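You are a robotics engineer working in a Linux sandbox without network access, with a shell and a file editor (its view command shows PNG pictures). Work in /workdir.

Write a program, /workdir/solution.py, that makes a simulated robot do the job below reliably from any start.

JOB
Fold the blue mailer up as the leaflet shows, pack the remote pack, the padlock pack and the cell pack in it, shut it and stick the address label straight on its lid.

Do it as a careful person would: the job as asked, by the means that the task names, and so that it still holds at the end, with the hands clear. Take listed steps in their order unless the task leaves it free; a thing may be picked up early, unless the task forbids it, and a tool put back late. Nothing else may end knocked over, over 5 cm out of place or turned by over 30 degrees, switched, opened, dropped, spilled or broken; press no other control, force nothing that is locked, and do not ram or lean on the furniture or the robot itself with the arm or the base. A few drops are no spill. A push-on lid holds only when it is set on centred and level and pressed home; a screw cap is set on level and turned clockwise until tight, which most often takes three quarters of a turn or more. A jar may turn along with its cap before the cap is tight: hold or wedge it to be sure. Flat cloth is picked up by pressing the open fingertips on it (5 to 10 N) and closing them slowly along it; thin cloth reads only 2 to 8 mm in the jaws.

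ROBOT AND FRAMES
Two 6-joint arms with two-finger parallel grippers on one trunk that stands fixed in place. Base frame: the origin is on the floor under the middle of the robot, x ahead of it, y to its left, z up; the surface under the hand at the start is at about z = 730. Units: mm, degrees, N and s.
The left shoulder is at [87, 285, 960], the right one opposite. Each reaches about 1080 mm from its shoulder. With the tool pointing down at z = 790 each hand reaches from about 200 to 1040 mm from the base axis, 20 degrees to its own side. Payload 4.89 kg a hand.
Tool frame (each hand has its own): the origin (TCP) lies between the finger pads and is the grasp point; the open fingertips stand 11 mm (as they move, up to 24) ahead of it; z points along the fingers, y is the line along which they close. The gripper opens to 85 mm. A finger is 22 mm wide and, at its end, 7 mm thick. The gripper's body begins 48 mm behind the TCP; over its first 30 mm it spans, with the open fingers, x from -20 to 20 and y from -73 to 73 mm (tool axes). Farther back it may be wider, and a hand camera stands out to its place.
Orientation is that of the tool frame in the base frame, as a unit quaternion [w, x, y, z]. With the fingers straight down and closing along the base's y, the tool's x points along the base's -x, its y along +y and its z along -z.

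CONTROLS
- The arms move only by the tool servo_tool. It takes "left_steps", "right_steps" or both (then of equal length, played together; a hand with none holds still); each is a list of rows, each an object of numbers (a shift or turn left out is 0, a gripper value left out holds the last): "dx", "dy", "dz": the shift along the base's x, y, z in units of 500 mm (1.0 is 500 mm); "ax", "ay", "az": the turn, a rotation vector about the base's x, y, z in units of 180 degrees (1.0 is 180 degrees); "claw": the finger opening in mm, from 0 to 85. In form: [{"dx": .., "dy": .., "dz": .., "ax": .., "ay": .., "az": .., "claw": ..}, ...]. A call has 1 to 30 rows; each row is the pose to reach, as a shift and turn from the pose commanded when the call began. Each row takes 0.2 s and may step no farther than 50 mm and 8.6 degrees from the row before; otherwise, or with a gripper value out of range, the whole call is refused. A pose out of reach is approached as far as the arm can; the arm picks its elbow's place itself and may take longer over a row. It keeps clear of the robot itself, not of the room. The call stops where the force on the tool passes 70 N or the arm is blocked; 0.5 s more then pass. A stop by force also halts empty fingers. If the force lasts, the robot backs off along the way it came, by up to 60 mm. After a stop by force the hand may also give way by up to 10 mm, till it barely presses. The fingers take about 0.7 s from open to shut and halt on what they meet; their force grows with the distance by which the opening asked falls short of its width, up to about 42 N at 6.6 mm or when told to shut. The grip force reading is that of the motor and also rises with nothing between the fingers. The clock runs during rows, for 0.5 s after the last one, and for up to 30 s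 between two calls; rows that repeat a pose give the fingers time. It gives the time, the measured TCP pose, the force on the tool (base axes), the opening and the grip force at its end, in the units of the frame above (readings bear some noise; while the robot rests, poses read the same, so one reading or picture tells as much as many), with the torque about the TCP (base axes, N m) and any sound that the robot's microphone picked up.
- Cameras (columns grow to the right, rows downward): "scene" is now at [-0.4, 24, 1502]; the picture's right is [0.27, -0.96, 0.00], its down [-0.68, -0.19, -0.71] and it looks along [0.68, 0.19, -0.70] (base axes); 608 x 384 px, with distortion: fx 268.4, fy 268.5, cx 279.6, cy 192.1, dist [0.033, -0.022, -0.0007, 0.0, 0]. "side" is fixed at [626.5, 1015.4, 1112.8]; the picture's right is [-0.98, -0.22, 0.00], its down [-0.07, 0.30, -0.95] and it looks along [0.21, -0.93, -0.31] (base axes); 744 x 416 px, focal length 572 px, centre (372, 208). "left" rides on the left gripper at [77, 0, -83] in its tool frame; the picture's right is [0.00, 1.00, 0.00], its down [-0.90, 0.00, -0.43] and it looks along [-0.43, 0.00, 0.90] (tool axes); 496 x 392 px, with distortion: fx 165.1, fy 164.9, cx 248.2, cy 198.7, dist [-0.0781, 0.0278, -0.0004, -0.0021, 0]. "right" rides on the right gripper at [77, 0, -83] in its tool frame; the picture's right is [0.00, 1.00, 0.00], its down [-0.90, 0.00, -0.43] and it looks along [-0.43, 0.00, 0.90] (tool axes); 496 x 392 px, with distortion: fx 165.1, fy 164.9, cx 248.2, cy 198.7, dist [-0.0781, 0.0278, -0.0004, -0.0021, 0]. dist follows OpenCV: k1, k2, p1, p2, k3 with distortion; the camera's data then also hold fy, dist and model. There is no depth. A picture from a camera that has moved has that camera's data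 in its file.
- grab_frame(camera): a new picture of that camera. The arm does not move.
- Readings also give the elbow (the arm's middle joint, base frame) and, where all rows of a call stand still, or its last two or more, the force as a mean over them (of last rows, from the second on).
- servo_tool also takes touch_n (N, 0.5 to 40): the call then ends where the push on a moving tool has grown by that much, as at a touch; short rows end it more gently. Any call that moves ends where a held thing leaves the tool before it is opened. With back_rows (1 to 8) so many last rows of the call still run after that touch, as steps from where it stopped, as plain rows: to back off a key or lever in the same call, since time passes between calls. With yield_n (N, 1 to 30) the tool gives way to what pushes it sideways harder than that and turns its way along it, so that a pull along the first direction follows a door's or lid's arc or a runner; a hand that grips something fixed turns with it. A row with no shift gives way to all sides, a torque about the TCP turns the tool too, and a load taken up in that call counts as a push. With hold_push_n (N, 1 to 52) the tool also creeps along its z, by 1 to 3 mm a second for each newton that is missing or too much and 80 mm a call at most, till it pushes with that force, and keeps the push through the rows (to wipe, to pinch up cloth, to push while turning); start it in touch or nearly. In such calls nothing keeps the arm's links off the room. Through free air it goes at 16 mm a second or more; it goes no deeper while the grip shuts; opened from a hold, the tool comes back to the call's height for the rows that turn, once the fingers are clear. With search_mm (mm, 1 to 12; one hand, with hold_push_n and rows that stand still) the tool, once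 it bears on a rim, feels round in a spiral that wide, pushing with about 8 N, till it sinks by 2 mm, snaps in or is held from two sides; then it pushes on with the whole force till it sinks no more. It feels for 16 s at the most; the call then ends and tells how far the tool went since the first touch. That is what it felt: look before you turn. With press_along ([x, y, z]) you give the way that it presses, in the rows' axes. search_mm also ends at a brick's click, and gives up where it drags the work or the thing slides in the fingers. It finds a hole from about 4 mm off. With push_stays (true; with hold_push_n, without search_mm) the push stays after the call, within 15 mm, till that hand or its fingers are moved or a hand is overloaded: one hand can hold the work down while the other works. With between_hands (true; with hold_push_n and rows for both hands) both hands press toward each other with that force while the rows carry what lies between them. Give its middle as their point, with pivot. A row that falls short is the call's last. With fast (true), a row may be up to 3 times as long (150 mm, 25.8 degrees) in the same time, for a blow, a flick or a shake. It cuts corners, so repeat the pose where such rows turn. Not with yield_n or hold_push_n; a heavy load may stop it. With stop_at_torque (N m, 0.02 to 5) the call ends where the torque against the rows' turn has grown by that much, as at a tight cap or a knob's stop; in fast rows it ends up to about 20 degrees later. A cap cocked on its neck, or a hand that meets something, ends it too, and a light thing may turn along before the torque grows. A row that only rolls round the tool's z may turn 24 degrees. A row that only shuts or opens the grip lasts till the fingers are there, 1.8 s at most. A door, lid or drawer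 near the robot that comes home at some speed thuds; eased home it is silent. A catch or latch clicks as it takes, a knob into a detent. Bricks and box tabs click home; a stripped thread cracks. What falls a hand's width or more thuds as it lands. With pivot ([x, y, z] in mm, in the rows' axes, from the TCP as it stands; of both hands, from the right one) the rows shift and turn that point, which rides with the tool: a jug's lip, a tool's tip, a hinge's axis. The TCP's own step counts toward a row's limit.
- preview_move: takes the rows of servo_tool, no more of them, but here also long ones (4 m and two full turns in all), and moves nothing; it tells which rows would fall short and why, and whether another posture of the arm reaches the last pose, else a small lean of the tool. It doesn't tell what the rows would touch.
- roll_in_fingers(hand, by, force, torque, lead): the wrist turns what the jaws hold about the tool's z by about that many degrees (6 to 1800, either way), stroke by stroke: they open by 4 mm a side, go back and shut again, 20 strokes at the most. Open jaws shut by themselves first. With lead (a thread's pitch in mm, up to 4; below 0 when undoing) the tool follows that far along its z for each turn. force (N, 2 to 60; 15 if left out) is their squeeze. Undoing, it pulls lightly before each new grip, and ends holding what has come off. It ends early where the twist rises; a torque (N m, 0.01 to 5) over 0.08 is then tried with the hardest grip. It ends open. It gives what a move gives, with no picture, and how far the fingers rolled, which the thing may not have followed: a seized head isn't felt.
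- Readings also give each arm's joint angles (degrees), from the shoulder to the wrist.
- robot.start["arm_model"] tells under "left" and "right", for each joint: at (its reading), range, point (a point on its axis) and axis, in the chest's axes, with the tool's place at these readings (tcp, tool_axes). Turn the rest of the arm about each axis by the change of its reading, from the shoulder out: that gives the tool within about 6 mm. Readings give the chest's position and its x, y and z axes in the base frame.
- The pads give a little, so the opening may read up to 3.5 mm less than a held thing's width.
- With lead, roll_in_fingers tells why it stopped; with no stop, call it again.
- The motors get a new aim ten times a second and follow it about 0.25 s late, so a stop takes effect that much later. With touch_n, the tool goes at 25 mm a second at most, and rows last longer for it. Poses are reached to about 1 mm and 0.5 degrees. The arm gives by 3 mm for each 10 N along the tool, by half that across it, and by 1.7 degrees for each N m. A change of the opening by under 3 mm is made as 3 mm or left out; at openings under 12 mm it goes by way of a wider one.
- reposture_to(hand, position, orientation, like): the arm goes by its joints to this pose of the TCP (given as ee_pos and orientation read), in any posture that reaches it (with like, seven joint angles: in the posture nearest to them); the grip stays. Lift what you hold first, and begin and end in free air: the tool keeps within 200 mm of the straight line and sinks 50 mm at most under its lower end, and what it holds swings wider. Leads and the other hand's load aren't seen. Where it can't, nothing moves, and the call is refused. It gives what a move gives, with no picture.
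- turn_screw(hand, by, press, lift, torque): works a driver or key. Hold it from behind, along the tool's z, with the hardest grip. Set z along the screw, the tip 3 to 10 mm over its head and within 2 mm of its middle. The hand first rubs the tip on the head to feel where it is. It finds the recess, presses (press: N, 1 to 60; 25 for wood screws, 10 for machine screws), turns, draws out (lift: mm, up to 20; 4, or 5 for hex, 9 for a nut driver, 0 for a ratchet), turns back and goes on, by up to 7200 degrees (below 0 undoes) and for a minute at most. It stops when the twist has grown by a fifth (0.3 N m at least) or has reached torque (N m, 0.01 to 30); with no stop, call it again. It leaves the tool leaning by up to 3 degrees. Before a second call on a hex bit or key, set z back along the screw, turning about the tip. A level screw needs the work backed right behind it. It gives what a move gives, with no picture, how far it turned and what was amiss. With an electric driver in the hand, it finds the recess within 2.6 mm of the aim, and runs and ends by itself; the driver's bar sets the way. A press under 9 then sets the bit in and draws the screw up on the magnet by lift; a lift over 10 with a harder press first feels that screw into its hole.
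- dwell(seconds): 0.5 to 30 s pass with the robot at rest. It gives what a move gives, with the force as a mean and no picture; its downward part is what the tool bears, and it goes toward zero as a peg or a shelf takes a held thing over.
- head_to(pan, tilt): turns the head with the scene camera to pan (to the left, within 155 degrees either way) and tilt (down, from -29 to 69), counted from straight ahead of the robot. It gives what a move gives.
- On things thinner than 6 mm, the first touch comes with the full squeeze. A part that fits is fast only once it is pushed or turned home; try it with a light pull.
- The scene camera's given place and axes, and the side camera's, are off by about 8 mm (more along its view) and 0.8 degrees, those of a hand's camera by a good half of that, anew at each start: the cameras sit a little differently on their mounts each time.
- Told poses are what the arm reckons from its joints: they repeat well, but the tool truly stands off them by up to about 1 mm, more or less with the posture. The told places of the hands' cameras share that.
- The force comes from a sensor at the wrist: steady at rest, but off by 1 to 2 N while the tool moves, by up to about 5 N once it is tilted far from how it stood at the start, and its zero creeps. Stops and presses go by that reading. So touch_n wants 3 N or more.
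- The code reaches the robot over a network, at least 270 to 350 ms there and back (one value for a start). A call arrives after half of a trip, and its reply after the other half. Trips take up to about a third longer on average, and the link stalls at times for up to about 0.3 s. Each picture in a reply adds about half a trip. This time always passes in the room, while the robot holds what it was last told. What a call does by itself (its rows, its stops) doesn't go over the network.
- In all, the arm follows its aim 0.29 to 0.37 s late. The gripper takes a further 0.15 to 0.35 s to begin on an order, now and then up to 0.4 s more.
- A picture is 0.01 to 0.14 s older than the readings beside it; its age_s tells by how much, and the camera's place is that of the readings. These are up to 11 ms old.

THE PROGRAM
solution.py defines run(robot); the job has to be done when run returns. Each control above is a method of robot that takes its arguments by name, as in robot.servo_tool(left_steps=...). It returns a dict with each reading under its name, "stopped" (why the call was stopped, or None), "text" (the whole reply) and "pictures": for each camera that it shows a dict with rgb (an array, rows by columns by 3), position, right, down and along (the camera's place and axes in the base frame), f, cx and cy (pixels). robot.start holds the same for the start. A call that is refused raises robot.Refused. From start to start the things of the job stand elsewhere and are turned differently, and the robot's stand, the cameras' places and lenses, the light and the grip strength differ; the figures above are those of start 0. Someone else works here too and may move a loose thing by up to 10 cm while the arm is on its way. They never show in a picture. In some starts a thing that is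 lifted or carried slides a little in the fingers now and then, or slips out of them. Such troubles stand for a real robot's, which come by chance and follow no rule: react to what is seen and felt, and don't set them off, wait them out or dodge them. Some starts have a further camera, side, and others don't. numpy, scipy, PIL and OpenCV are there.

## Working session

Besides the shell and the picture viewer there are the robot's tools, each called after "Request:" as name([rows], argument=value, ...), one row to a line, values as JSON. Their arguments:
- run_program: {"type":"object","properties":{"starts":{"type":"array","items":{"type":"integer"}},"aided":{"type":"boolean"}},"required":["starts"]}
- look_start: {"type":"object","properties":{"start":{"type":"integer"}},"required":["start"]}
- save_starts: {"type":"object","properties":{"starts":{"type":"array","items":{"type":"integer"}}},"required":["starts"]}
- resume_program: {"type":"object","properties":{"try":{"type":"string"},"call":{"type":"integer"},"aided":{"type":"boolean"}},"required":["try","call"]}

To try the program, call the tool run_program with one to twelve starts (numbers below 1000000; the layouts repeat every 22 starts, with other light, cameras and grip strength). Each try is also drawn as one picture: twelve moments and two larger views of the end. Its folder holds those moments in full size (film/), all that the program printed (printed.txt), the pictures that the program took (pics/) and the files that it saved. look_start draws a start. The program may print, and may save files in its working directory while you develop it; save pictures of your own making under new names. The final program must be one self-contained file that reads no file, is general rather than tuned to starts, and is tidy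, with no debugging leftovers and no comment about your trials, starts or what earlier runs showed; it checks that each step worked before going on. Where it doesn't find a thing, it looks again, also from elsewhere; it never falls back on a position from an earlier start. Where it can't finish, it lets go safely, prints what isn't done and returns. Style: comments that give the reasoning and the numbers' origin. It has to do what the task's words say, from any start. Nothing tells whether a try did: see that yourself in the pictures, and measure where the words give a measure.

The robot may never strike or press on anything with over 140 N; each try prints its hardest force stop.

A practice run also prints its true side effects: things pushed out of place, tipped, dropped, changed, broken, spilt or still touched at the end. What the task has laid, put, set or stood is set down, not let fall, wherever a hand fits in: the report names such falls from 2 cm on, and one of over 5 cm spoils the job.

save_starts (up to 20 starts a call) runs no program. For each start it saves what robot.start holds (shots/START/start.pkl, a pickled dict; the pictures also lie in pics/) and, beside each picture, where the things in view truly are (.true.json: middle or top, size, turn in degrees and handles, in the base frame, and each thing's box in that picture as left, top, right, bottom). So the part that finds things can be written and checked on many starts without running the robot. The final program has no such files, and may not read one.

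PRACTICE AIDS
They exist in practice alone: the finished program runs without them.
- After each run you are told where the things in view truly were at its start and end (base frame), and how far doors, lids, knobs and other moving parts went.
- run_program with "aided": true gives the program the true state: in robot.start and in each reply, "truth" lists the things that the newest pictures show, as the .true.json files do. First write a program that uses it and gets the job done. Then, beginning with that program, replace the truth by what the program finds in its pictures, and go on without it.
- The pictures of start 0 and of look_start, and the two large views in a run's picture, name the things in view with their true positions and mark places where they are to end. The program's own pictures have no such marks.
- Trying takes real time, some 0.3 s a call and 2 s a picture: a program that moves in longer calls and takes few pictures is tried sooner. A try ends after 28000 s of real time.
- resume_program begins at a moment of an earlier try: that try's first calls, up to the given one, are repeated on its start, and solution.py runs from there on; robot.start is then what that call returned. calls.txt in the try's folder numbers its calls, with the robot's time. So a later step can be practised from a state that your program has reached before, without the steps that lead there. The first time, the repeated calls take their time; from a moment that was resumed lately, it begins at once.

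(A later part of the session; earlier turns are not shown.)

Request:
run_program(starts=[100,101,102,103,104,105,106,107,108,109,110,111], aided=false)

```text
start 100: the program ran to its end; ended at 875 s after 458 calls; force stops 0; side effects: none; picture: runs/047_start100/film.png
truly, at the start (base frame, mm): blue mailer middle [761.0, 234.0, 731.0], turned -74.0 degrees; remote pack middle [730.0, -49.0, 739.0], turned -88.0 degrees; blue mailer inside top [764.0, 235.0, 733.0], turned -74.0 degrees; padlock pack middle [848.0, -30.0, 738.0], turned 26.0 degrees; cell pack middle [994.0, 86.0, 738.0], turned 52.0 degrees; address label middle [922.0, 485.0, 806.0], turned -66.0 degrees; green lead middle [777.0, -120.0, 734.0]; blue mailer left inner wall middle [709.0, 421.0, 731.0], turned to -0.0 degrees (shut 90.0, open 0.0); black lead middle [777.0, -225.0, 734.0]; blue mailer left wall top middle [718.0, 388.0, 731.0], turned to -0.0 degrees (shut 90.0, open 0.0); blue mailer left front ear middle [652.0, 321.0, 731.0], turned to -0.0 degrees (shut 90.0, open 0.0); blue mailer left outer wall middle [727.0, 355.0, 731.0], turned to -0.0 degrees (shut 90.0, open 0.0); blue mailer right front ear middle [712.0, 104.0, 731.0], turned to -0.0 degrees (shut 90.0, open 0.0); white lead middle [776.0, -330.0, 734.0]; blue mailer left back ear middle [809.0, 365.0, 731.0], turned to 0.0 degrees (shut 90.0, open 0.0); green plug middle [878.0, -146.0, 737.0], turned -90.0 degrees
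truly, at the end (base frame, mm): blue mailer middle [719.0, 219.0, 731.0], turned -90.0 degrees; remote pack middle [723.0, 269.0, 742.0], turned -90.0 degrees; blue mailer inside top [723.0, 219.0, 733.0], turned -90.0 degrees; padlock pack middle [726.0, 165.0, 741.0], turned 94.0 degrees; cell pack middle [723.0, 215.0, 741.0], turned 91.0 degrees; address label middle [723.0, 221.0, 794.0], turned -90.0 degrees; blue mailer left wall top middle [719.0, 309.0, 794.0], turned to 93.4 degrees (shut 90.0, open 0.0); blue mailer left front ear middle [690.0, 309.0, 762.0], turned to 89.4 degrees (shut 90.0, open 0.0); blue mailer left outer wall middle [719.0, 312.0, 763.0], turned to 89.6 degrees (shut 90.0, open 0.0); blue mailer left lid wing middle [721.0, 299.0, 769.0], turned to 93.1 degrees (shut 90.0, open 0.0); blue mailer left inner wall middle [719.0, 305.0, 763.0], turned to 86.0 degrees (shut 90.0, open 0.0); blue mailer left back ear middle [748.0, 309.0, 761.0], turned to 89.5 degrees (shut 90.0, open 0.0); blue mailer lid middle [720.0, 219.0, 792.0], turned to 91.5 degrees (shut 90.0, open 0.0); white lead middle [776.0, -330.0, 734.0]; blue mailer front wall middle [668.0, 219.0, 763.0], turned to 89.3 degrees (shut 90.0, open 0.0); blue mailer tuck flap middle [671.0, 219.0, 762.0], turned to 88.1 degrees (shut 90.0, open 0.0)
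truly, parts that move: blue mailer left inner wall turns from 90 (shut) to 0 (open) degrees: -0 at the start, -0 to 109.2 on the way, 86 at the end; blue mailer left wall top turns from 90 (shut) to 0 (open) degrees: -0 at the start, -0 to 99.2 on the way, 93.4 at the end; blue mailer left front ear turns from 90 (shut) to 0 (open) degrees: -0 at the start, -0 to 172 on the way, 89.4 at the end; blue mailer left outer wall turns from 90 (shut) to 0 (open) degrees: -0 at the start, -0 to 90.4 on the way, 89.6 at the end; blue mailer right front ear turns from 90 (shut) to 0 (open) degrees: -0 at the start, -0 to 172 on the way, 89.4 at the end; blue mailer left back ear turns from 90 (shut) to 0 (open) degrees: 0 at the start, -11.9 to 172 on the way, 89.5 at the end; blue mailer front wall turns from 90 (shut) to 0 (open) degrees: 0 at the start, 0 to 96.5 on the way, 89.3 at the end; blue mailer back wall turns from 90 (shut) to 0 (open) degrees: -0 at the start, -0 to 148.4 on the way, 91.2 at the end
The label lies 4 mm from the middle of the lid, turned by -0 degrees.
The mailer is folded, packed, shut and labelled.

start 101: the program ran to its end; ended at 1057 s after 589 calls; force stops 0; side effects: none; picture: runs/047_start101/film.png
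truly, at the start (base frame, mm): blue mailer middle [765.0, 232.0, 731.0], turned -81.0 degrees; remote pack middle [977.0, -37.0, 739.0], turned 136.0 degrees; blue mailer inside top [769.0, 232.0, 733.0], turned -81.0 degrees; padlock pack middle [867.0, -7.0, 738.0], turned -96.0 degrees; cell pack middle [695.0, -70.0, 738.0], turned 22.0 degrees; address label middle [854.0, 461.0, 806.0], turned -84.0 degrees; blue mailer left front ear middle [666.0, 329.0, 731.0], turned to -0.0 degrees (shut 90.0, open 0.0); blue mailer front wall middle [684.0, 218.0, 731.0], turned to 0.0 degrees (shut 90.0, open 0.0); blue mailer left outer wall middle [745.0, 355.0, 731.0], turned to -0.0 degrees (shut 90.0, open 0.0); blue mailer left wall top middle [739.0, 389.0, 731.0], turned to -0.0 degrees (shut 90.0, open 0.0); blue mailer left inner wall middle [734.0, 423.0, 731.0], turned to -0.0 degrees (shut 90.0, open 0.0); blue mailer left back ear middle [827.0, 356.0, 731.0], turned to 0.0 degrees (shut 90.0, open 0.0); green lead middle [727.0, -170.0, 734.0]; blue mailer right front ear middle [704.0, 107.0, 731.0], turned to -0.0 degrees (shut 90.0, open 0.0); blue mailer back wall middle [847.0, 245.0, 731.0], turned to -0.0 degrees (shut 90.0, open 0.0); black lead middle [726.0, -275.0, 734.0]
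truly, at the end (base frame, mm): blue mailer middle [686.0, 222.0, 731.0], turned -91.0 degrees; remote pack middle [690.0, 271.0, 742.0], turned 89.0 degrees; blue mailer inside top [690.0, 222.0, 733.0], turned -91.0 degrees; padlock pack middle [689.0, 168.0, 741.0], turned -90.0 degrees; cell pack middle [690.0, 218.0, 741.0], turned 90.0 degrees; address label middle [690.0, 225.0, 794.0], turned -91.0 degrees; blue mailer left wall top middle [687.0, 313.0, 794.0], turned to 91.7 degrees (shut 90.0, open 0.0); blue mailer left front ear middle [658.0, 313.0, 762.0], turned to 89.4 degrees (shut 90.0, open 0.0); blue mailer left outer wall middle [687.0, 316.0, 763.0], turned to 89.6 degrees (shut 90.0, open 0.0); blue mailer left lid wing middle [688.0, 303.0, 769.0], turned to 93.1 degrees (shut 90.0, open 0.0); blue mailer left inner wall middle [687.0, 309.0, 764.0], turned to 87.7 degrees (shut 90.0, open 0.0); blue mailer left back ear middle [715.0, 312.0, 761.0], turned to 89.5 degrees (shut 90.0, open 0.0); white lead middle [726.0, -380.0, 734.0]; blue mailer lid middle [686.0, 222.0, 792.0], turned to 91.5 degrees (shut 90.0, open 0.0); black lead middle [726.0, -275.0, 734.0]; blue mailer front wall middle [634.0, 223.0, 763.0], turned to 89.3 degrees (shut 90.0, open 0.0)
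truly, parts that move: blue mailer left front ear turns from 90 (shut) to 0 (open) degrees: -0 at the start, -0 to 172 on the way, 89.4 at the end; blue mailer front wall turns from 90 (shut) to 0 (open) degrees: 0 at the start, 0 to 94.6 on the way, 89.3 at the end; blue mailer left outer wall turns from 90 (shut) to 0 (open) degrees: -0 at the start, -0 to 90.4 on the way, 89.6 at the end; blue mailer left wall top turns from 90 (shut) to 0 (open) degrees: -0 at the start, -0 to 99.4 on the way, 91.7 at the end; blue mailer left inner wall turns from 90 (shut) to 0 (open) degrees: -0 at the start, -0 to 109.3 on the way, 87.7 at the end; blue mailer left back ear turns from 90 (shut) to 0 (open) degrees: 0 at the start, -12.2 to 172 on the way, 89.5 at the end; blue mailer right front ear turns from 90 (shut) to 0 (open) degrees: -0 at the start, -0 to 172 on the way, 89.4 at the end; blue mailer back wall turns from 90 (shut) to 0 (open) degrees: -0 at the start, -0 to 148.5 on the way, 91.2 at the end
Could not clear the work place: the fingers came down on something beside the remote pack.
Could not clear the work place: something slipped out of the right hand.
Could not clear the work place: something slipped out of the right hand.
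Could not pack the cell pack: something slipped out of the right hand.
The label lies 3 mm from the middle of the lid, turned by -0 degrees.
The mailer is folded, packed, shut and labelled.

start 102: the program ran to its end; ended at 860 s after 460 calls; force stops 0; side effects: none; picture: runs/047_start102/film.png
truly, at the start (base frame, mm): blue mailer middle [731.0, 232.0, 731.0], turned -80.0 degrees; remote pack middle [713.0, -38.0, 739.0], turned -44.0 degrees; blue mailer inside top [735.0, 233.0, 733.0], turned -80.0 degrees; padlock pack middle [932.0, -4.0, 738.0], turned 21.0 degrees; cell pack middle [912.0, 75.0, 738.0], turned -178.0 degrees; address label middle [846.0, 529.0, 806.0], turned -96.0 degrees; blue mailer left front ear middle [631.0, 329.0, 732.0], turned to -0.0 degrees (shut 90.0, open 0.0); green lead middle [727.0, -120.0, 734.0]; blue mailer left inner wall middle [697.0, 423.0, 732.0], turned to -0.0 degrees (shut 90.0, open 0.0); blue mailer left wall top middle [703.0, 390.0, 732.0], turned to -0.0 degrees (shut 90.0, open 0.0); black lead middle [727.0, -225.0, 734.0]; blue mailer left outer wall middle [709.0, 355.0, 731.0], turned to -0.0 degrees (shut 90.0, open 0.0); blue mailer right front ear middle [670.0, 107.0, 732.0], turned to 0.0 degrees (shut 90.0, open 0.0); blue mailer front wall middle [649.0, 218.0, 732.0], turned to -0.0 degrees (shut 90.0, open 0.0); blue mailer right inner wall middle [765.0, 42.0, 731.0], turned to -0.0 degrees (shut 90.0, open 0.0); blue mailer right wall top middle [759.0, 75.0, 731.0], turned to -0.0 degrees (shut 90.0, open 0.0)
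truly, at the end (base frame, mm): blue mailer middle [681.0, 220.0, 731.0], turned -90.0 degrees; remote pack middle [688.0, 269.0, 742.0], turned -90.0 degrees; blue mailer inside top [685.0, 220.0, 733.0], turned -90.0 degrees; padlock pack middle [690.0, 167.0, 741.0], turned 94.0 degrees; cell pack middle [687.0, 217.0, 741.0], turned 90.0 degrees; address label middle [684.0, 222.0, 794.0], turned -91.0 degrees; blue mailer left wall top middle [681.0, 310.0, 794.0], turned to 91.5 degrees (shut 90.0, open 0.0); blue mailer left front ear middle [652.0, 310.0, 762.0], turned to 89.4 degrees (shut 90.0, open 0.0); blue mailer left outer wall middle [681.0, 313.0, 763.0], turned to 89.6 degrees (shut 90.0, open 0.0); blue mailer left lid wing middle [683.0, 301.0, 769.0], turned to 91.0 degrees (shut 90.0, open 0.0); blue mailer left inner wall middle [681.0, 306.0, 764.0], turned to 87.9 degrees (shut 90.0, open 0.0); blue mailer left back ear middle [709.0, 310.0, 761.0], turned to 89.5 degrees (shut 90.0, open 0.0); white lead middle [726.0, -330.0, 734.0]; blue mailer lid middle [682.0, 220.0, 792.0], turned to 91.5 degrees (shut 90.0, open 0.0); blue mailer front wall middle [629.0, 219.0, 763.0], turned to 89.3 degrees (shut 90.0, open 0.0); blue mailer tuck flap middle [632.0, 219.0, 762.0], turned to 88.1 degrees (shut 90.0, open 0.0)
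truly, parts that move: blue mailer left front ear turns from 90 (shut) to 0 (open) degrees: -0 at the start, -0 to 171.6 on the way, 89.4 at the end; blue mailer left inner wall turns from 90 (shut) to 0 (open) degrees: -0 at the start, -0 to 109.4 on the way, 87.9 at the end; blue mailer left wall top turns from 90 (shut) to 0 (open) degrees: -0 at the start, -0 to 98.6 on the way, 91.5 at the end; blue mailer left outer wall turns from 90 (shut) to 0 (open) degrees: -0 at the start, -0 to 90.4 on the way, 89.6 at the end; blue mailer right front ear turns from 90 (shut) to 0 (open) degrees: 0 at the start, 0 to 172 on the way, 89.4 at the end; blue mailer front wall turns from 90 (shut) to 0 (open) degrees: -0 at the start, -0 to 96 on the way, 89.3 at the end; blue mailer right inner wall turns from 90 (shut) to 0 (open) degrees: -0 at the start, -0 to 98.9 on the way, 90.1 at the end; blue mailer right wall top turns from 90 (shut) to 0 (open) degrees: -0 at the start, -0 to 99.3 on the way, 89.3 at the end
The label lies 3 mm from the middle of the lid, turned by -1 degrees.
The mailer is folded, packed, shut and labelled.

start 103: the program ran to its end; ended at 893 s after 467 calls; force stops 0; side effects: none; picture: runs/047_start103/film.png
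truly, at the start (base frame, mm): blue mailer middle [774.0, 244.0, 731.0], turned -84.0 degrees; remote pack middle [752.0, -38.0, 739.0], turned -81.0 degrees; blue mailer inside top [778.0, 245.0, 733.0], turned -84.0 degrees; padlock pack middle [1009.0, 105.0, 738.0], turned -144.0 degrees; cell pack middle [924.0, 28.0, 738.0], turned -158.0 degrees; address label middle [871.0, 520.0, 806.0], turned -85.0 degrees; blue mailer left front ear middle [681.0, 347.0, 731.0], turned to -0.0 degrees (shut 90.0, open 0.0); blue mailer front wall middle [692.0, 235.0, 731.0], turned to 0.0 degrees (shut 90.0, open 0.0); blue mailer left wall top middle [757.0, 403.0, 731.0], turned to -0.0 degrees (shut 90.0, open 0.0); blue mailer left outer wall middle [761.0, 369.0, 731.0], turned to -0.0 degrees (shut 90.0, open 0.0); blue mailer left inner wall middle [753.0, 437.0, 731.0], turned to -0.0 degrees (shut 90.0, open 0.0); green lead middle [777.0, -120.0, 734.0]; blue mailer right front ear middle [705.0, 124.0, 731.0], turned to -0.0 degrees (shut 90.0, open 0.0); black lead middle [777.0, -225.0, 734.0]; blue mailer left back ear middle [843.0, 365.0, 731.0], turned to 0.0 degrees (shut 90.0, open 0.0)
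truly, at the end (base frame, mm): blue mailer middle [719.0, 218.0, 731.0], turned -89.0 degrees; remote pack middle [724.0, 267.0, 742.0], turned -89.0 degrees; blue mailer inside top [723.0, 218.0, 733.0], turned -89.0 degrees; padlock pack middle [725.0, 165.0, 741.0], turned -86.0 degrees; cell pack middle [724.0, 215.0, 741.0], turned 91.0 degrees; address label middle [721.0, 220.0, 794.0], turned -88.0 degrees; blue mailer left wall top middle [717.0, 308.0, 794.0], turned to 91.3 degrees (shut 90.0, open 0.0); blue mailer left front ear middle [688.0, 308.0, 762.0], turned to 89.4 degrees (shut 90.0, open 0.0); blue mailer left outer wall middle [717.0, 312.0, 763.0], turned to 89.6 degrees (shut 90.0, open 0.0); blue mailer left lid wing middle [719.0, 299.0, 769.0], turned to 93.0 degrees (shut 90.0, open 0.0); blue mailer left inner wall middle [718.0, 305.0, 764.0], turned to 88.0 degrees (shut 90.0, open 0.0); blue mailer left back ear middle [746.0, 309.0, 761.0], turned to 89.5 degrees (shut 90.0, open 0.0); blue mailer lid middle [719.0, 218.0, 792.0], turned to 91.5 degrees (shut 90.0, open 0.0); white lead middle [776.0, -330.0, 734.0]; blue mailer front wall middle [667.0, 217.0, 763.0], turned to 89.3 degrees (shut 90.0, open 0.0); blue mailer tuck flap middle [670.0, 217.0, 762.0], turned to 88.1 degrees (shut 90.0, open 0.0)
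truly, parts that move: blue mailer left front ear turns from 90 (shut) to 0 (open) degrees: -0 at the start, -0 to 172 on the way, 89.4 at the end; blue mailer front wall turns from 90 (shut) to 0 (open) degrees: 0 at the start, 0 to 96.4 on the way, 89.3 at the end; blue mailer left wall top turns from 90 (shut) to 0 (open) degrees: -0 at the start, -0 to 99.1 on the way, 91.3 at the end; blue mailer left outer wall turns from 90 (shut) to 0 (open) degrees: -0 at the start, -0 to 90.4 on the way, 89.6 at the end; blue mailer left inner wall turns from 90 (shut) to 0 (open) degrees: -0 at the start, -0 to 109.9 on the way, 88 at the end; blue mailer right front ear turns from 90 (shut) to 0 (open) degrees: -0 at the start, -0 to 172 on the way, 89.4 at the end; blue mailer left back ear turns from 90 (shut) to 0 (open) degrees: 0 at the start, -12 to 172 on the way, 89.5 at the end; blue mailer back wall turns from 90 (shut) to 0 (open) degrees: -0 at the start, -0 to 148.4 on the way, 91.2 at the end
The label lies 2 mm from the middle of the lid, turned by 1 degrees.
The mailer is folded, packed, shut and labelled.

start 104: the program ran to its end; ended at 1167 s after 592 calls; force stops 0; side effects: order label is still touched; picture: runs/047_start104/film.png
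truly, at the start (base frame, mm): blue mailer middle [787.0, 301.0, 731.0], turned -68.0 degrees; remote pack middle [729.0, 35.0, 739.0], turned -31.0 degrees; blue mailer inside top [790.0, 302.0, 733.0], turned -68.0 degrees; padlock pack middle [820.0, 8.0, 738.0], turned -107.0 degrees; cell pack middle [986.0, 86.0, 738.0], turned 153.0 degrees; address label middle [938.0, 551.0, 806.0], turned -79.0 degrees; green lead middle [777.0, -70.0, 734.0]; black lead middle [777.0, -175.0, 734.0]; blue mailer left front ear middle [669.0, 375.0, 731.0], turned to -0.0 degrees (shut 90.0, open 0.0); green plug middle [878.0, -96.0, 737.0], turned -90.0 degrees; green plug middle [878.0, -44.0, 737.0], turned -90.0 degrees; blue mailer left wall top middle [727.0, 449.0, 731.0], turned to -0.0 degrees (shut 90.0, open 0.0); blue mailer left inner wall middle [714.0, 481.0, 731.0], turned to -0.0 degrees (shut 90.0, open 0.0); blue mailer left outer wall middle [740.0, 417.0, 731.0], turned to -0.0 degrees (shut 90.0, open 0.0); blue mailer front wall middle [710.0, 270.0, 731.0], turned to 0.0 degrees (shut 90.0, open 0.0); black plug middle [868.0, -149.0, 737.0], turned -90.0 degrees
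truly, at the end (base frame, mm): blue mailer middle [717.0, 219.0, 731.0], turned -90.0 degrees; remote pack middle [721.0, 269.0, 742.0], turned -90.0 degrees; blue mailer inside top [721.0, 219.0, 733.0], turned -90.0 degrees; padlock pack middle [722.0, 165.0, 741.0], turned -88.0 degrees; cell pack middle [721.0, 215.0, 741.0], turned 91.0 degrees; address label middle [631.0, 437.0, 964.0], turned 0.0 degrees; blue mailer left wall top middle [716.0, 309.0, 794.0], turned to 91.0 degrees (shut 90.0, open 0.0); blue mailer left front ear middle [687.0, 309.0, 762.0], turned to 89.4 degrees (shut 90.0, open 0.0); blue mailer left outer wall middle [716.0, 313.0, 763.0], turned to 89.6 degrees (shut 90.0, open 0.0); blue mailer left lid wing middle [717.0, 300.0, 769.0], turned to 92.9 degrees (shut 90.0, open 0.0); blue mailer left inner wall middle [716.0, 306.0, 764.0], turned to 88.4 degrees (shut 90.0, open 0.0); blue mailer left back ear middle [744.0, 310.0, 761.0], turned to 89.5 degrees (shut 90.0, open 0.0); blue mailer lid middle [717.0, 219.0, 792.0], turned to 91.4 degrees (shut 90.0, open 0.0); blue mailer front wall middle [665.0, 219.0, 763.0], turned to 89.3 degrees (shut 90.0, open 0.0); blue mailer tuck flap middle [668.0, 219.0, 762.0], turned to 88.2 degrees (shut 90.0, open 0.0); white lead middle [776.0, -280.0, 734.0]
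truly, parts that move: blue mailer left front ear turns from 90 (shut) to 0 (open) degrees: -0 at the start, -0 to 172 on the way, 89.4 at the end; blue mailer left wall top turns from 90 (shut) to 0 (open) degrees: -0 at the start, -0 to 99.4 on the way, 91 at the end; blue mailer left inner wall turns from 90 (shut) to 0 (open) degrees: -0 at the start, -0 to 108.8 on the way, 88.4 at the end; blue mailer left outer wall turns from 90 (shut) to 0 (open) degrees: -0 at the start, -0 to 90.4 on the way, 89.6 at the end; blue mailer front wall turns from 90 (shut) to 0 (open) degrees: 0 at the start, 0 to 96.4 on the way, 89.3 at the end; blue mailer left back ear turns from 90 (shut) to 0 (open) degrees: 0 at the start, -12.3 to 172 on the way, 89.5 at the end; blue mailer right front ear turns from 90 (shut) to 0 (open) degrees: -0 at the start, -0 to 172 on the way, 89.4 at the end; blue mailer back wall turns from 90 (shut) to 0 (open) degrees: -0 at the start, -0 to 148.5 on the way, 91.1 at the end
Could not lay the label on the lid: the label does not lie on the lid.
Could not lay the label on the lid: the address label was not found.
Could not lay the label on the lid: the address label was not found.
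Could not lay the label on the lid: a pose was out of reach.
Could not lay the label on the lid: the address label was not found.
Could not lay the label on the lid: the address label was not found.
Could not lay the label on the lid: a pose was out of reach.
Could not lay the label on the lid: the address label was not found.
Not done: lay the label on the lid; press the label down

start 105: the program ran to its end; ended at 879 s after 471 calls; force stops 0; side effects: none; picture: runs/047_start105/film.png
truly, at the start (base frame, mm): blue mailer middle [799.0, 290.0, 731.0], turned -102.0 degrees; remote pack middle [695.0, 24.0, 739.0], turned 134.0 degrees; blue mailer inside top [803.0, 289.0, 733.0], turned -102.0 degrees; padlock pack middle [886.0, 45.0, 738.0], turned -35.0 degrees; cell pack middle [1047.0, 106.0, 738.0], turned 151.0 degrees; address label middle [915.0, 544.0, 806.0], turned -92.0 degrees; green lead middle [777.0, -70.0, 734.0]; black lead middle [777.0, -175.0, 734.0]; blue mailer right inner wall middle [758.0, 101.0, 731.0], turned to -0.0 degrees (shut 90.0, open 0.0); green plug middle [878.0, -96.0, 737.0], turned -90.0 degrees; green plug middle [878.0, -44.0, 737.0], turned -90.0 degrees; black plug middle [868.0, -149.0, 737.0], turned -90.0 degrees; white lead middle [776.0, -280.0, 734.0]; black plug middle [868.0, -201.0, 737.0], turned -90.0 degrees; blue mailer right wall top middle [765.0, 134.0, 731.0], turned to -0.0 degrees (shut 90.0, open 0.0); white plug middle [867.0, -254.0, 737.0], turned -90.0 degrees
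truly, at the end (base frame, mm): blue mailer middle [721.0, 222.0, 731.0], turned -89.0 degrees; remote pack middle [726.0, 271.0, 742.0], turned 90.0 degrees; blue mailer inside top [725.0, 222.0, 733.0], turned -89.0 degrees; padlock pack middle [727.0, 167.0, 741.0], turned -86.0 degrees; cell pack middle [726.0, 217.0, 741.0], turned 91.0 degrees; address label middle [725.0, 223.0, 794.0], turned -91.0 degrees; blue mailer left wall top middle [719.0, 312.0, 794.0], turned to 92.9 degrees (shut 90.0, open 0.0); blue mailer left front ear middle [690.0, 311.0, 762.0], turned to 89.4 degrees (shut 90.0, open 0.0); blue mailer left outer wall middle [719.0, 315.0, 763.0], turned to 89.6 degrees (shut 90.0, open 0.0); blue mailer left lid wing middle [721.0, 303.0, 769.0], turned to 92.4 degrees (shut 90.0, open 0.0); blue mailer left inner wall middle [719.0, 308.0, 764.0], turned to 86.4 degrees (shut 90.0, open 0.0); blue mailer left back ear middle [748.0, 312.0, 761.0], turned to 89.5 degrees (shut 90.0, open 0.0); blue mailer lid middle [721.0, 222.0, 792.0], turned to 91.5 degrees (shut 90.0, open 0.0); blue mailer front wall middle [669.0, 221.0, 763.0], turned to 89.3 degrees (shut 90.0, open 0.0); blue mailer tuck flap middle [672.0, 221.0, 762.0], turned to 88.1 degrees (shut 90.0, open 0.0); white lead middle [776.0, -280.0, 734.0]
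truly, parts that move: blue mailer right inner wall turns from 90 (shut) to 0 (open) degrees: -0 at the start, -0 to 109.5 on the way, 92.3 at the end; blue mailer right wall top turns from 90 (shut) to 0 (open) degrees: -0 at the start, -0 to 99 on the way, 87 at the end; blue mailer front wall turns from 90 (shut) to 0 (open) degrees: 0 at the start, 0 to 96.4 on the way, 89.3 at the end; blue mailer left front ear turns from 90 (shut) to 0 (open) degrees: -0 at the start, -0 to 169.9 on the way, 89.4 at the end; blue mailer right front ear turns from 90 (shut) to 0 (open) degrees: -0 at the start, -0 to 172 on the way, 89.4 at the end; blue mailer left outer wall turns from 90 (shut) to 0 (open) degrees: -0 at the start, -0 to 90.4 on the way, 89.6 at the end; blue mailer left wall top turns from 90 (shut) to 0 (open) degrees: -0 at the start, -0 to 98.9 on the way, 92.9 at the end; blue mailer left inner wall turns from 90 (shut) to 0 (open) degrees: -0 at the start, -0 to 109.4 on the way, 86.4 at the end
The label lies 3 mm from the middle of the lid, turned by -1 degrees.
The mailer is folded, packed, shut and labelled.

start 106: the program ran to its end; ended at 846 s after 430 calls; force stops 0; side effects: none; picture: runs/047_start106/film.png
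truly, at the start (base frame, mm): blue mailer middle [720.0, 237.0, 731.0], turned -75.0 degrees; remote pack middle [879.0, 20.0, 739.0], turned -121.0 degrees; blue mailer inside top [724.0, 238.0, 733.0], turned -75.0 degrees; padlock pack middle [779.0, -25.0, 738.0], turned -76.0 degrees; cell pack middle [967.0, 62.0, 738.0], turned 1.0 degrees; address label middle [878.0, 468.0, 806.0], turned -76.0 degrees; blue mailer left front ear middle [612.0, 324.0, 731.0], turned to -0.0 degrees (shut 90.0, open 0.0); blue mailer left outer wall middle [688.0, 357.0, 731.0], turned to -0.0 degrees (shut 90.0, open 0.0); blue mailer left wall top middle [678.0, 391.0, 731.0], turned to -0.0 degrees (shut 90.0, open 0.0); green lead middle [727.0, -120.0, 734.0]; blue mailer left inner wall middle [669.0, 424.0, 731.0], turned to -0.0 degrees (shut 90.0, open 0.0); black lead middle [727.0, -225.0, 734.0]; blue mailer front wall middle [641.0, 215.0, 731.0], turned to 0.0 degrees (shut 90.0, open 0.0); blue mailer left back ear middle [769.0, 367.0, 731.0], turned to 0.0 degrees (shut 90.0, open 0.0); green plug middle [828.0, -146.0, 737.0], turned -90.0 degrees; green plug middle [828.0, -94.0, 737.0], turned -90.0 degrees
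truly, at the end (base frame, mm): blue mailer middle [690.0, 220.0, 731.0], turned -90.0 degrees; remote pack middle [697.0, 269.0, 742.0], turned -91.0 degrees; blue mailer inside top [694.0, 220.0, 733.0], turned -90.0 degrees; padlock pack middle [697.0, 167.0, 741.0], turned -88.0 degrees; cell pack middle [695.0, 217.0, 741.0], turned -90.0 degrees; address label middle [693.0, 222.0, 794.0], turned -88.0 degrees; blue mailer left wall top middle [691.0, 310.0, 795.0], turned to 89.5 degrees (shut 90.0, open 0.0); blue mailer left front ear middle [661.0, 310.0, 762.0], turned to 89.4 degrees (shut 90.0, open 0.0); blue mailer left outer wall middle [691.0, 313.0, 763.0], turned to 89.6 degrees (shut 90.0, open 0.0); blue mailer left lid wing middle [692.0, 301.0, 769.0], turned to 93.4 degrees (shut 90.0, open 0.0); blue mailer left inner wall middle [691.0, 306.0, 764.0], turned to 89.9 degrees (shut 90.0, open 0.0); blue mailer left back ear middle [719.0, 310.0, 761.0], turned to 89.5 degrees (shut 90.0, open 0.0); white lead middle [726.0, -330.0, 734.0]; blue mailer lid middle [691.0, 220.0, 792.0], turned to 91.5 degrees (shut 90.0, open 0.0); blue mailer front wall middle [638.0, 220.0, 763.0], turned to 89.3 degrees (shut 90.0, open 0.0); blue mailer tuck flap middle [641.0, 220.0, 762.0], turned to 88.1 degrees (shut 90.0, open 0.0)
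truly, parts that move: blue mailer left front ear turns from 90 (shut) to 0 (open) degrees: -0 at the start, -0 to 170.7 on the way, 89.4 at the end; blue mailer left outer wall turns from 90 (shut) to 0 (open) degrees: -0 at the start, -0 to 90.4 on the way, 89.6 at the end; blue mailer left wall top turns from 90 (shut) to 0 (open) degrees: -0 at the start, -0 to 99 on the way, 89.5 at the end; blue mailer left inner wall turns from 90 (shut) to 0 (open) degrees: -0 at the start, -0 to 109.5 on the way, 89.9 at the end; blue mailer front wall turns from 90 (shut) to 0 (open) degrees: 0 at the start, 0 to 94.9 on the way, 89.3 at the end; blue mailer left back ear turns from 90 (shut) to 0 (open) degrees: 0 at the start, -11.7 to 172 on the way, 89.5 at the end; blue mailer back wall turns from 90 (shut) to 0 (open) degrees: -0 at the start, -0 to 148.3 on the way, 91.2 at the end; blue mailer right front ear turns from 90 (shut) to 0 (open) degrees: -0 at the start, -0 to 172 on the way, 89.4 at the end
The label lies 3 mm from the middle of the lid, turned by 2 degrees.
The mailer is folded, packed, shut and labelled.

start 107: the program ran to its end; ended at 986 s after 584 calls; force stops 0; side effects: none; picture: runs/047_start107/film.png
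truly, at the start (base frame, mm): blue mailer middle [736.0, 186.0, 731.0], turned -87.0 degrees; remote pack middle [688.0, -94.0, 739.0], turned 90.0 degrees; blue mailer inside top [740.0, 186.0, 733.0], turned -87.0 degrees; padlock pack middle [653.0, 20.0, 738.0], turned -80.0 degrees; cell pack middle [940.0, -58.0, 738.0], turned 112.0 degrees; address label middle [858.0, 438.0, 806.0], turned -74.0 degrees; blue mailer left inner wall middle [727.0, 379.0, 731.0], turned to -0.0 degrees (shut 90.0, open 0.0); blue mailer left wall top middle [728.0, 345.0, 731.0], turned to -0.0 degrees (shut 90.0, open 0.0); blue mailer left outer wall middle [730.0, 310.0, 731.0], turned to -0.0 degrees (shut 90.0, open 0.0); blue mailer left front ear middle [649.0, 294.0, 731.0], turned to -0.0 degrees (shut 90.0, open 0.0); blue mailer left back ear middle [812.0, 302.0, 731.0], turned to 0.0 degrees (shut 90.0, open 0.0); label feeder middle [916.0, 456.0, 767.0], turned -74.0 degrees; blue mailer left lid wing middle [895.0, 298.0, 731.0], turned to 0.0 degrees (shut 90.0, open 0.0); blue mailer front wall middle [653.0, 182.0, 731.0], turned to 0.0 degrees (shut 90.0, open 0.0); green lead middle [727.0, -170.0, 734.0]; blue mailer back wall middle [819.0, 190.0, 731.0], turned to -0.0 degrees (shut 90.0, open 0.0)
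truly, at the end (base frame, mm): blue mailer middle [683.0, 218.0, 731.0], turned -89.0 degrees; remote pack middle [689.0, 266.0, 742.0], turned 90.0 degrees; blue mailer inside top [687.0, 218.0, 733.0], turned -89.0 degrees; padlock pack middle [691.0, 165.0, 741.0], turned -85.0 degrees; cell pack middle [688.0, 214.0, 741.0], turned 91.0 degrees; address label middle [683.0, 221.0, 794.0], turned -91.0 degrees; blue mailer left wall top middle [681.0, 308.0, 794.0], turned to 91.7 degrees (shut 90.0, open 0.0); blue mailer left front ear middle [652.0, 307.0, 762.0], turned to 89.4 degrees (shut 90.0, open 0.0); blue mailer left outer wall middle [681.0, 311.0, 763.0], turned to 89.6 degrees (shut 90.0, open 0.0); blue mailer left lid wing middle [683.0, 298.0, 769.0], turned to 94.4 degrees (shut 90.0, open 0.0); blue mailer left inner wall middle [681.0, 304.0, 764.0], turned to 87.7 degrees (shut 90.0, open 0.0); blue mailer left back ear middle [710.0, 308.0, 761.0], turned to 89.5 degrees (shut 90.0, open 0.0); white lead middle [726.0, -380.0, 734.0]; blue mailer lid middle [683.0, 218.0, 792.0], turned to 91.5 degrees (shut 90.0, open 0.0); black lead middle [726.0, -275.0, 734.0]; blue mailer front wall middle [631.0, 217.0, 763.0], turned to 89.3 degrees (shut 90.0, open 0.0)
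truly, parts that move: blue mailer left inner wall turns from 90 (shut) to 0 (open) degrees: -0 at the start, -0 to 109.4 on the way, 87.7 at the end; blue mailer left wall top turns from 90 (shut) to 0 (open) degrees: -0 at the start, -0 to 99 on the way, 91.7 at the end; blue mailer left outer wall turns from 90 (shut) to 0 (open) degrees: -0 at the start, -0 to 90.4 on the way, 89.6 at the end; blue mailer left front ear turns from 90 (shut) to 0 (open) degrees: -0 at the start, -0 to 171.8 on the way, 89.4 at the end; blue mailer left back ear turns from 90 (shut) to 0 (open) degrees: 0 at the start, -11.9 to 172 on the way, 89.5 at the end; blue mailer left lid wing turns from 90 (shut) to 0 (open) degrees: 0 at the start, -1.3 to 163.7 on the way, 94.4 at the end; blue mailer front wall turns from 90 (shut) to 0 (open) degrees: 0 at the start, 0 to 95.7 on the way, 89.3 at the end; blue mailer back wall turns from 90 (shut) to 0 (open) degrees: -0 at the start, -0 to 148.3 on the way, 91.1 at the end
Could not clear the work place: the fingers came down on something beside the cell pack.
Could not clear the work place: something slipped out of the right hand.
The label lies 5 mm from the middle of the lid, turned by -2 degrees.
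The mailer is folded, packed, shut and labelled.

start 108: the program ran to its end; ended at 2509 s after 2404 calls; force stops 0; side effects: none; picture: runs/047_start108/film.png
truly, at the start (base frame, mm): blue mailer middle [759.0, 250.0, 731.0], turned -87.0 degrees; remote pack middle [705.0, -30.0, 739.0], turned 86.0 degrees; blue mailer inside top [763.0, 250.0, 733.0], turned -87.0 degrees; padlock pack middle [909.0, -1.0, 738.0], turned 8.0 degrees; cell pack middle [1025.0, 16.0, 738.0], turned -132.0 degrees; address label middle [908.0, 458.0, 806.0], turned -69.0 degrees; blue mailer left front ear middle [672.0, 358.0, 731.0], turned to -0.0 degrees (shut 90.0, open 0.0); blue mailer front wall middle [677.0, 245.0, 731.0], turned to 0.0 degrees (shut 90.0, open 0.0); blue mailer left outer wall middle [753.0, 374.0, 731.0], turned to -0.0 degrees (shut 90.0, open 0.0); blue mailer left wall top middle [751.0, 409.0, 731.0], turned to -0.0 degrees (shut 90.0, open 0.0); blue mailer left inner wall middle [749.0, 443.0, 731.0], turned to -0.0 degrees (shut 90.0, open 0.0); green lead middle [777.0, -120.0, 734.0]; black lead middle [777.0, -225.0, 734.0]; blue mailer right front ear middle [684.0, 133.0, 731.0], turned to -0.0 degrees (shut 90.0, open 0.0); blue mailer left back ear middle [835.0, 366.0, 731.0], turned to 0.0 degrees (shut 90.0, open 0.0); white lead middle [776.0, -330.0, 734.0]
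truly, at the end (base frame, mm): blue mailer middle [759.0, 250.0, 731.0], turned -87.0 degrees; remote pack middle [678.0, -142.0, 739.0], turned 90.0 degrees; blue mailer inside top [763.0, 250.0, 733.0], turned -87.0 degrees; padlock pack middle [723.0, -203.0, 742.0], turned 0.0 degrees; cell pack middle [801.0, -11.0, 738.0], turned -90.0 degrees; address label middle [908.0, 458.0, 806.0], turned -69.0 degrees; blue mailer left front ear middle [672.0, 358.0, 731.0], turned to -0.0 degrees (shut 90.0, open 0.0); blue mailer left inner wall middle [749.0, 443.0, 731.0], turned to -0.0 degrees (shut 90.0, open 0.0); blue mailer left wall top middle [751.0, 409.0, 731.0], turned to -0.0 degrees (shut 90.0, open 0.0); blue mailer left outer wall middle [753.0, 374.0, 731.0], turned to -0.0 degrees (shut 90.0, open 0.0); white lead middle [776.0, -330.0, 734.0]; blue mailer front wall middle [677.0, 245.0, 731.0], turned to 0.0 degrees (shut 90.0, open 0.0); blue mailer left back ear middle [835.0, 366.0, 731.0], turned to 0.0 degrees (shut 90.0, open 0.0); black lead middle [778.0, -225.0, 734.0]; white plug middle [867.0, -356.0, 737.0], turned -90.0 degrees; blue mailer back wall middle [842.0, 254.0, 731.0], turned to -0.0 degrees (shut 90.0, open 0.0)
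truly, parts that move: blue mailer left front ear turns from 90 (shut) to 0 (open) degrees: -0 at the start, -0 to -0 on the way, -0 at the end; blue mailer front wall turns from 90 (shut) to 0 (open) degrees: 0 at the start, 0 to 0 on the way, 0 at the end; blue mailer left outer wall turns from 90 (shut) to 0 (open) degrees: -0 at the start, -0 to -0 on the way, -0 at the end; blue mailer left wall top turns from 90 (shut) to 0 (open) degrees: -0 at the start, -0 to -0 on the way, -0 at the end; blue mailer left inner wall turns from 90 (shut) to 0 (open) degrees: -0 at the start, -0 to -0 on the way, -0 at the end; blue mailer right front ear turns from 90 (shut) to 0 (open) degrees: -0 at the start, -0 to -0 on the way, -0 at the end; blue mailer left back ear turns from 90 (shut) to 0 (open) degrees: 0 at the start, 0 to 0 on the way, 0 at the end; blue mailer back wall turns from 90 (shut) to 0 (open) degrees: -0 at the start, -0 to -0 on the way, -0 at the end
Could not clear the work place: the packs could not be cleared out of the way.
Could not clear the work place: the packs could not be cleared out of the way.
Could not clear the work place: the packs could not be cleared out of the way.
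Could not clear the work place: something slipped out of the left hand.
Could not clear the work place: the packs could not be cleared out of the way.
Could not clear the work place: the packs could not be cleared out of the way.
Could not clear the work place: the packs could not be cleared out of the way.
Could not clear the work place: the packs could not be cleared out of the way.
Not done: clear the work place; raise the back and front walls; fold the right side; fold the left side; pack the remote pack; pack the padlock pack; pack the cell pack; fold the tuck and the wings; shut the lid; lay the label on the lid; press the label down

start 109: the program ran to its end; ended at 987 s after 510 calls; force stops 0; side effects: none; picture: runs/047_start109/film.png
truly, at the start (base frame, mm): blue mailer middle [820.0, 278.0, 731.0], turned -94.0 degrees; remote pack middle [927.0, 103.0, 739.0], turned -67.0 degrees; blue mailer inside top [824.0, 278.0, 733.0], turned -94.0 degrees; padlock pack middle [1030.0, 75.0, 738.0], turned -101.0 degrees; cell pack middle [707.0, 92.0, 738.0], turned -47.0 degrees; address label middle [987.0, 522.0, 806.0], turned -101.0 degrees; green lead middle [777.0, -70.0, 734.0]; black lead middle [777.0, -175.0, 734.0]; blue mailer right inner wall middle [805.0, 85.0, 731.0], turned to -0.0 degrees (shut 90.0, open 0.0); blue mailer right front ear middle [730.0, 172.0, 731.0], turned to -0.0 degrees (shut 90.0, open 0.0); blue mailer right wall top middle [808.0, 119.0, 731.0], turned to -0.0 degrees (shut 90.0, open 0.0); green plug middle [878.0, -44.0, 737.0], turned -90.0 degrees; green plug middle [878.0, -96.0, 737.0], turned -90.0 degrees; blue mailer right outer wall middle [810.0, 154.0, 731.0], turned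 to -0.0 degrees (shut 90.0, open 0.0); black plug middle [868.0, -149.0, 737.0], turned -90.0 degrees; blue mailer left front ear middle [748.0, 397.0, 731.0], turned to -0.0 degrees (shut 90.0, open 0.0)
truly, at the end (base frame, mm): blue mailer middle [724.0, 220.0, 731.0], turned -89.0 degrees; remote pack middle [730.0, 273.0, 742.0], turned -91.0 degrees; blue mailer inside top [728.0, 220.0, 733.0], turned -89.0 degrees; padlock pack middle [734.0, 165.0, 741.0], turned -85.0 degrees; cell pack middle [729.0, 215.0, 741.0], turned -88.0 degrees; address label middle [726.0, 222.0, 794.0], turned -88.0 degrees; blue mailer left wall top middle [722.0, 310.0, 794.0], turned to 91.4 degrees (shut 90.0, open 0.0); blue mailer left front ear middle [693.0, 310.0, 762.0], turned to 89.4 degrees (shut 90.0, open 0.0); blue mailer left outer wall middle [722.0, 314.0, 763.0], turned to 89.6 degrees (shut 90.0, open 0.0); blue mailer left lid wing middle [724.0, 301.0, 769.0], turned to 93.0 degrees (shut 90.0, open 0.0); blue mailer left inner wall middle [722.0, 306.0, 764.0], turned to 87.9 degrees (shut 90.0, open 0.0); blue mailer left back ear middle [750.0, 311.0, 761.0], turned to 89.5 degrees (shut 90.0, open 0.0); blue mailer lid middle [725.0, 220.0, 792.0], turned to 91.5 degrees (shut 90.0, open 0.0); blue mailer front wall middle [672.0, 219.0, 763.0], turned to 89.2 degrees (shut 90.0, open 0.0); blue mailer tuck flap middle [675.0, 219.0, 762.0], turned to 88.1 degrees (shut 90.0, open 0.0); white lead middle [776.0, -280.0, 734.0]
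truly, parts that move: blue mailer right inner wall turns from 90 (shut) to 0 (open) degrees: -0 at the start, -0 to 109.6 on the way, 94 at the end; blue mailer right front ear turns from 90 (shut) to 0 (open) degrees: -0 at the start, -0 to 172 on the way, 89.4 at the end; blue mailer right wall top turns from 90 (shut) to 0 (open) degrees: -0 at the start, -0 to 98.2 on the way, 85.3 at the end; blue mailer right outer wall turns from 90 (shut) to 0 (open) degrees: -0 at the start, -0 to 90.4 on the way, 89.6 at the end; blue mailer left front ear turns from 90 (shut) to 0 (open) degrees: -0 at the start, -0 to 171 on the way, 89.4 at the end; blue mailer front wall turns from 90 (shut) to 0 (open) degrees: 0 at the start, 0 to 95.6 on the way, 89.2 at the end; blue mailer left outer wall turns from 90 (shut) to 0 (open) degrees: -0 at the start, -0 to 90.4 on the way, 89.6 at the end; blue mailer left wall top turns from 90 (shut) to 0 (open) degrees: -0 at the start, -0 to 99.2 on the way, 91.4 at the end
Could not pack the cell pack: something slipped out of the right hand.
The label lies 3 mm from the middle of the lid, turned by 1 degrees.
The mailer is folded, packed, shut and labelled.

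start 110: the program ran to its end; ended at 953 s after 492 calls; force stops 0; side effects: none; picture: runs/047_start110/film.png
truly, at the start (base frame, mm): blue mailer middle [742.0, 211.0, 731.0], turned -62.0 degrees; remote pack middle [671.0, 32.0, 739.0], turned 67.0 degrees; blue mailer inside top [745.0, 213.0, 733.0], turned -62.0 degrees; padlock pack middle [775.0, -34.0, 738.0], turned 85.0 degrees; cell pack middle [976.0, 58.0, 738.0], turned -58.0 degrees; address label middle [851.0, 463.0, 806.0], turned -62.0 degrees; green lead middle [727.0, -120.0, 734.0]; black lead middle [727.0, -225.0, 734.0]; green plug middle [828.0, -94.0, 737.0], turned -90.0 degrees; blue mailer right front ear middle [722.0, 73.0, 731.0], turned to -0.0 degrees (shut 90.0, open 0.0); blue mailer left inner wall middle [651.0, 382.0, 731.0], turned to -0.0 degrees (shut 90.0, open 0.0); green plug middle [828.0, -146.0, 737.0], turned -90.0 degrees; blue mailer left front ear middle [617.0, 273.0, 731.0], turned to -0.0 degrees (shut 90.0, open 0.0); blue mailer left wall top middle [667.0, 352.0, 731.0], turned to -0.0 degrees (shut 90.0, open 0.0); blue mailer left outer wall middle [684.0, 322.0, 731.0], turned to -0.0 degrees (shut 90.0, open 0.0); black plug middle [818.0, -199.0, 737.0], turned -90.0 degrees
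truly, at the end (base frame, mm): blue mailer middle [686.0, 216.0, 731.0], turned -91.0 degrees; remote pack middle [695.0, 267.0, 742.0], turned 87.0 degrees; blue mailer inside top [690.0, 216.0, 733.0], turned -91.0 degrees; padlock pack middle [695.0, 160.0, 741.0], turned 92.0 degrees; cell pack middle [693.0, 211.0, 741.0], turned -91.0 degrees; address label middle [687.0, 219.0, 794.0], turned -92.0 degrees; blue mailer left wall top middle [687.0, 306.0, 794.0], turned to 92.2 degrees (shut 90.0, open 0.0); blue mailer left front ear middle [658.0, 306.0, 762.0], turned to 89.4 degrees (shut 90.0, open 0.0); blue mailer left outer wall middle [687.0, 309.0, 763.0], turned to 89.6 degrees (shut 90.0, open 0.0); blue mailer left lid wing middle [688.0, 297.0, 769.0], turned to 91.3 degrees (shut 90.0, open 0.0); blue mailer left inner wall middle [687.0, 302.0, 764.0], turned to 87.2 degrees (shut 90.0, open 0.0); blue mailer left back ear middle [715.0, 306.0, 761.0], turned to 89.5 degrees (shut 90.0, open 0.0); white lead middle [726.0, -330.0, 734.0]; blue mailer lid middle [686.0, 216.0, 792.0], turned to 91.5 degrees (shut 90.0, open 0.0); blue mailer front wall middle [634.0, 216.0, 763.0], turned to 89.3 degrees (shut 90.0, open 0.0); blue mailer tuck flap middle [637.0, 216.0, 762.0], turned to 88.1 degrees (shut 90.0, open 0.0)
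truly, parts that move: blue mailer right front ear turns from 90 (shut) to 0 (open) degrees: -0 at the start, -0 to 172 on the way, 89.4 at the end; blue mailer left inner wall turns from 90 (shut) to 0 (open) degrees: -0 at the start, -0 to 109.6 on the way, 87.2 at the end; blue mailer left front ear turns from 90 (shut) to 0 (open) degrees: -0 at the start, -0 to 172 on the way, 89.4 at the end; blue mailer left wall top turns from 90 (shut) to 0 (open) degrees: -0 at the start, -0 to 99.4 on the way, 92.2 at the end; blue mailer left outer wall turns from 90 (shut) to 0 (open) degrees: -0 at the start, -0 to 90.4 on the way, 89.6 at the end; blue mailer left back ear turns from 90 (shut) to 0 (open) degrees: 0 at the start, -12.9 to 172 on the way, 89.5 at the end; blue mailer front wall turns from 90 (shut) to 0 (open) degrees: 0 at the start, 0 to 95.8 on the way, 89.3 at the end; blue mailer right outer wall turns from 90 (shut) to 0 (open) degrees: -0 at the start, -0.1 to 90.4 on the way, 89.6 at the end
Could not clear the work place: a pose was out of reach.
Could not pack the cell pack: something slipped out of the right hand.
The label lies 5 mm from the middle of the lid, turned by -2 degrees.
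The mailer is folded, packed, shut and labelled.

start 111: the program ran to its end; ended at 887 s after 441 calls; force stops 0; side effects: none; picture: runs/047_start111/film.png
truly, at the start (base frame, mm): blue mailer middle [754.0, 283.0, 731.0], turned -104.0 degrees; remote pack middle [760.0, -53.0, 739.0], turned 91.0 degrees; blue mailer inside top [758.0, 282.0, 733.0], turned -104.0 degrees; padlock pack middle [923.0, 15.0, 738.0], turned -31.0 degrees; cell pack middle [1010.0, 44.0, 738.0], turned 101.0 degrees; address label middle [970.0, 467.0, 806.0], turned -76.0 degrees; blue mailer left front ear middle [701.0, 412.0, 731.0], turned to -0.0 degrees (shut 90.0, open 0.0); green lead middle [777.0, -120.0, 734.0]; blue mailer left outer wall middle [783.0, 405.0, 731.0], turned to -0.0 degrees (shut 90.0, open 0.0); blue mailer front wall middle [674.0, 302.0, 731.0], turned to 0.0 degrees (shut 90.0, open 0.0); blue mailer left wall top middle [791.0, 439.0, 731.0], turned to -0.0 degrees (shut 90.0, open 0.0); black lead middle [777.0, -225.0, 734.0]; blue mailer left inner wall middle [799.0, 472.0, 731.0], turned to -0.0 degrees (shut 90.0, open 0.0); blue mailer right inner wall middle [709.0, 95.0, 731.0], turned to -0.0 degrees (shut 90.0, open 0.0); blue mailer left back ear middle [860.0, 373.0, 731.0], turned to 0.0 degrees (shut 90.0, open 0.0); blue mailer right wall top middle [717.0, 128.0, 731.0], turned to -0.0 degrees (shut 90.0, open 0.0)
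truly, at the end (base frame, mm): blue mailer middle [720.0, 217.0, 731.0], turned -90.0 degrees; remote pack middle [727.0, 268.0, 742.0], turned 87.0 degrees; blue mailer inside top [724.0, 217.0, 733.0], turned -90.0 degrees; padlock pack middle [728.0, 162.0, 741.0], turned -86.0 degrees; cell pack middle [727.0, 212.0, 741.0], turned 91.0 degrees; address label middle [721.0, 219.0, 794.0], turned -91.0 degrees; blue mailer left wall top middle [719.0, 307.0, 794.0], turned to 90.9 degrees (shut 90.0, open 0.0); blue mailer left front ear middle [690.0, 307.0, 762.0], turned to 89.4 degrees (shut 90.0, open 0.0); blue mailer left outer wall middle [719.0, 310.0, 763.0], turned to 89.6 degrees (shut 90.0, open 0.0); blue mailer left lid wing middle [721.0, 297.0, 769.0], turned to 93.3 degrees (shut 90.0, open 0.0); blue mailer left inner wall middle [719.0, 303.0, 764.0], turned to 88.5 degrees (shut 90.0, open 0.0); blue mailer left back ear middle [747.0, 307.0, 761.0], turned to 89.5 degrees (shut 90.0, open 0.0); blue mailer lid middle [720.0, 217.0, 792.0], turned to 91.5 degrees (shut 90.0, open 0.0); white lead middle [776.0, -330.0, 734.0]; blue mailer front wall middle [668.0, 216.0, 763.0], turned to 89.3 degrees (shut 90.0, open 0.0); blue mailer tuck flap middle [671.0, 216.0, 762.0], turned to 88.1 degrees (shut 90.0, open 0.0)
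truly, parts that move: blue mailer left front ear turns from 90 (shut) to 0 (open) degrees: -0 at the start, -0 to 172 on the way, 89.4 at the end; blue mailer left outer wall turns from 90 (shut) to 0 (open) degrees: -0 at the start, -0 to 90.4 on the way, 89.6 at the end; blue mailer front wall turns from 90 (shut) to 0 (open) degrees: 0 at the start, 0 to 95.7 on the way, 89.3 at the end; blue mailer left wall top turns from 90 (shut) to 0 (open) degrees: -0 at the start, -0 to 99.3 on the way, 90.9 at the end; blue mailer left inner wall turns from 90 (shut) to 0 (open) degrees: -0 at the start, -0 to 109.5 on the way, 88.5 at the end; blue mailer right inner wall turns from 90 (shut) to 0 (open) degrees: -0 at the start, -0 to 99.2 on the way, 89.6 at the end; blue mailer left back ear turns from 90 (shut) to 0 (open) degrees: 0 at the start, -12.4 to 172 on the way, 89.5 at the end; blue mailer right wall top turns from 90 (shut) to 0 (open) degrees: -0 at the start, -0 to 99 on the way, 89.7 at the end
The label lies 4 mm from the middle of the lid, turned by -1 degrees.
The mailer is folded, packed, shut and labelled.
```

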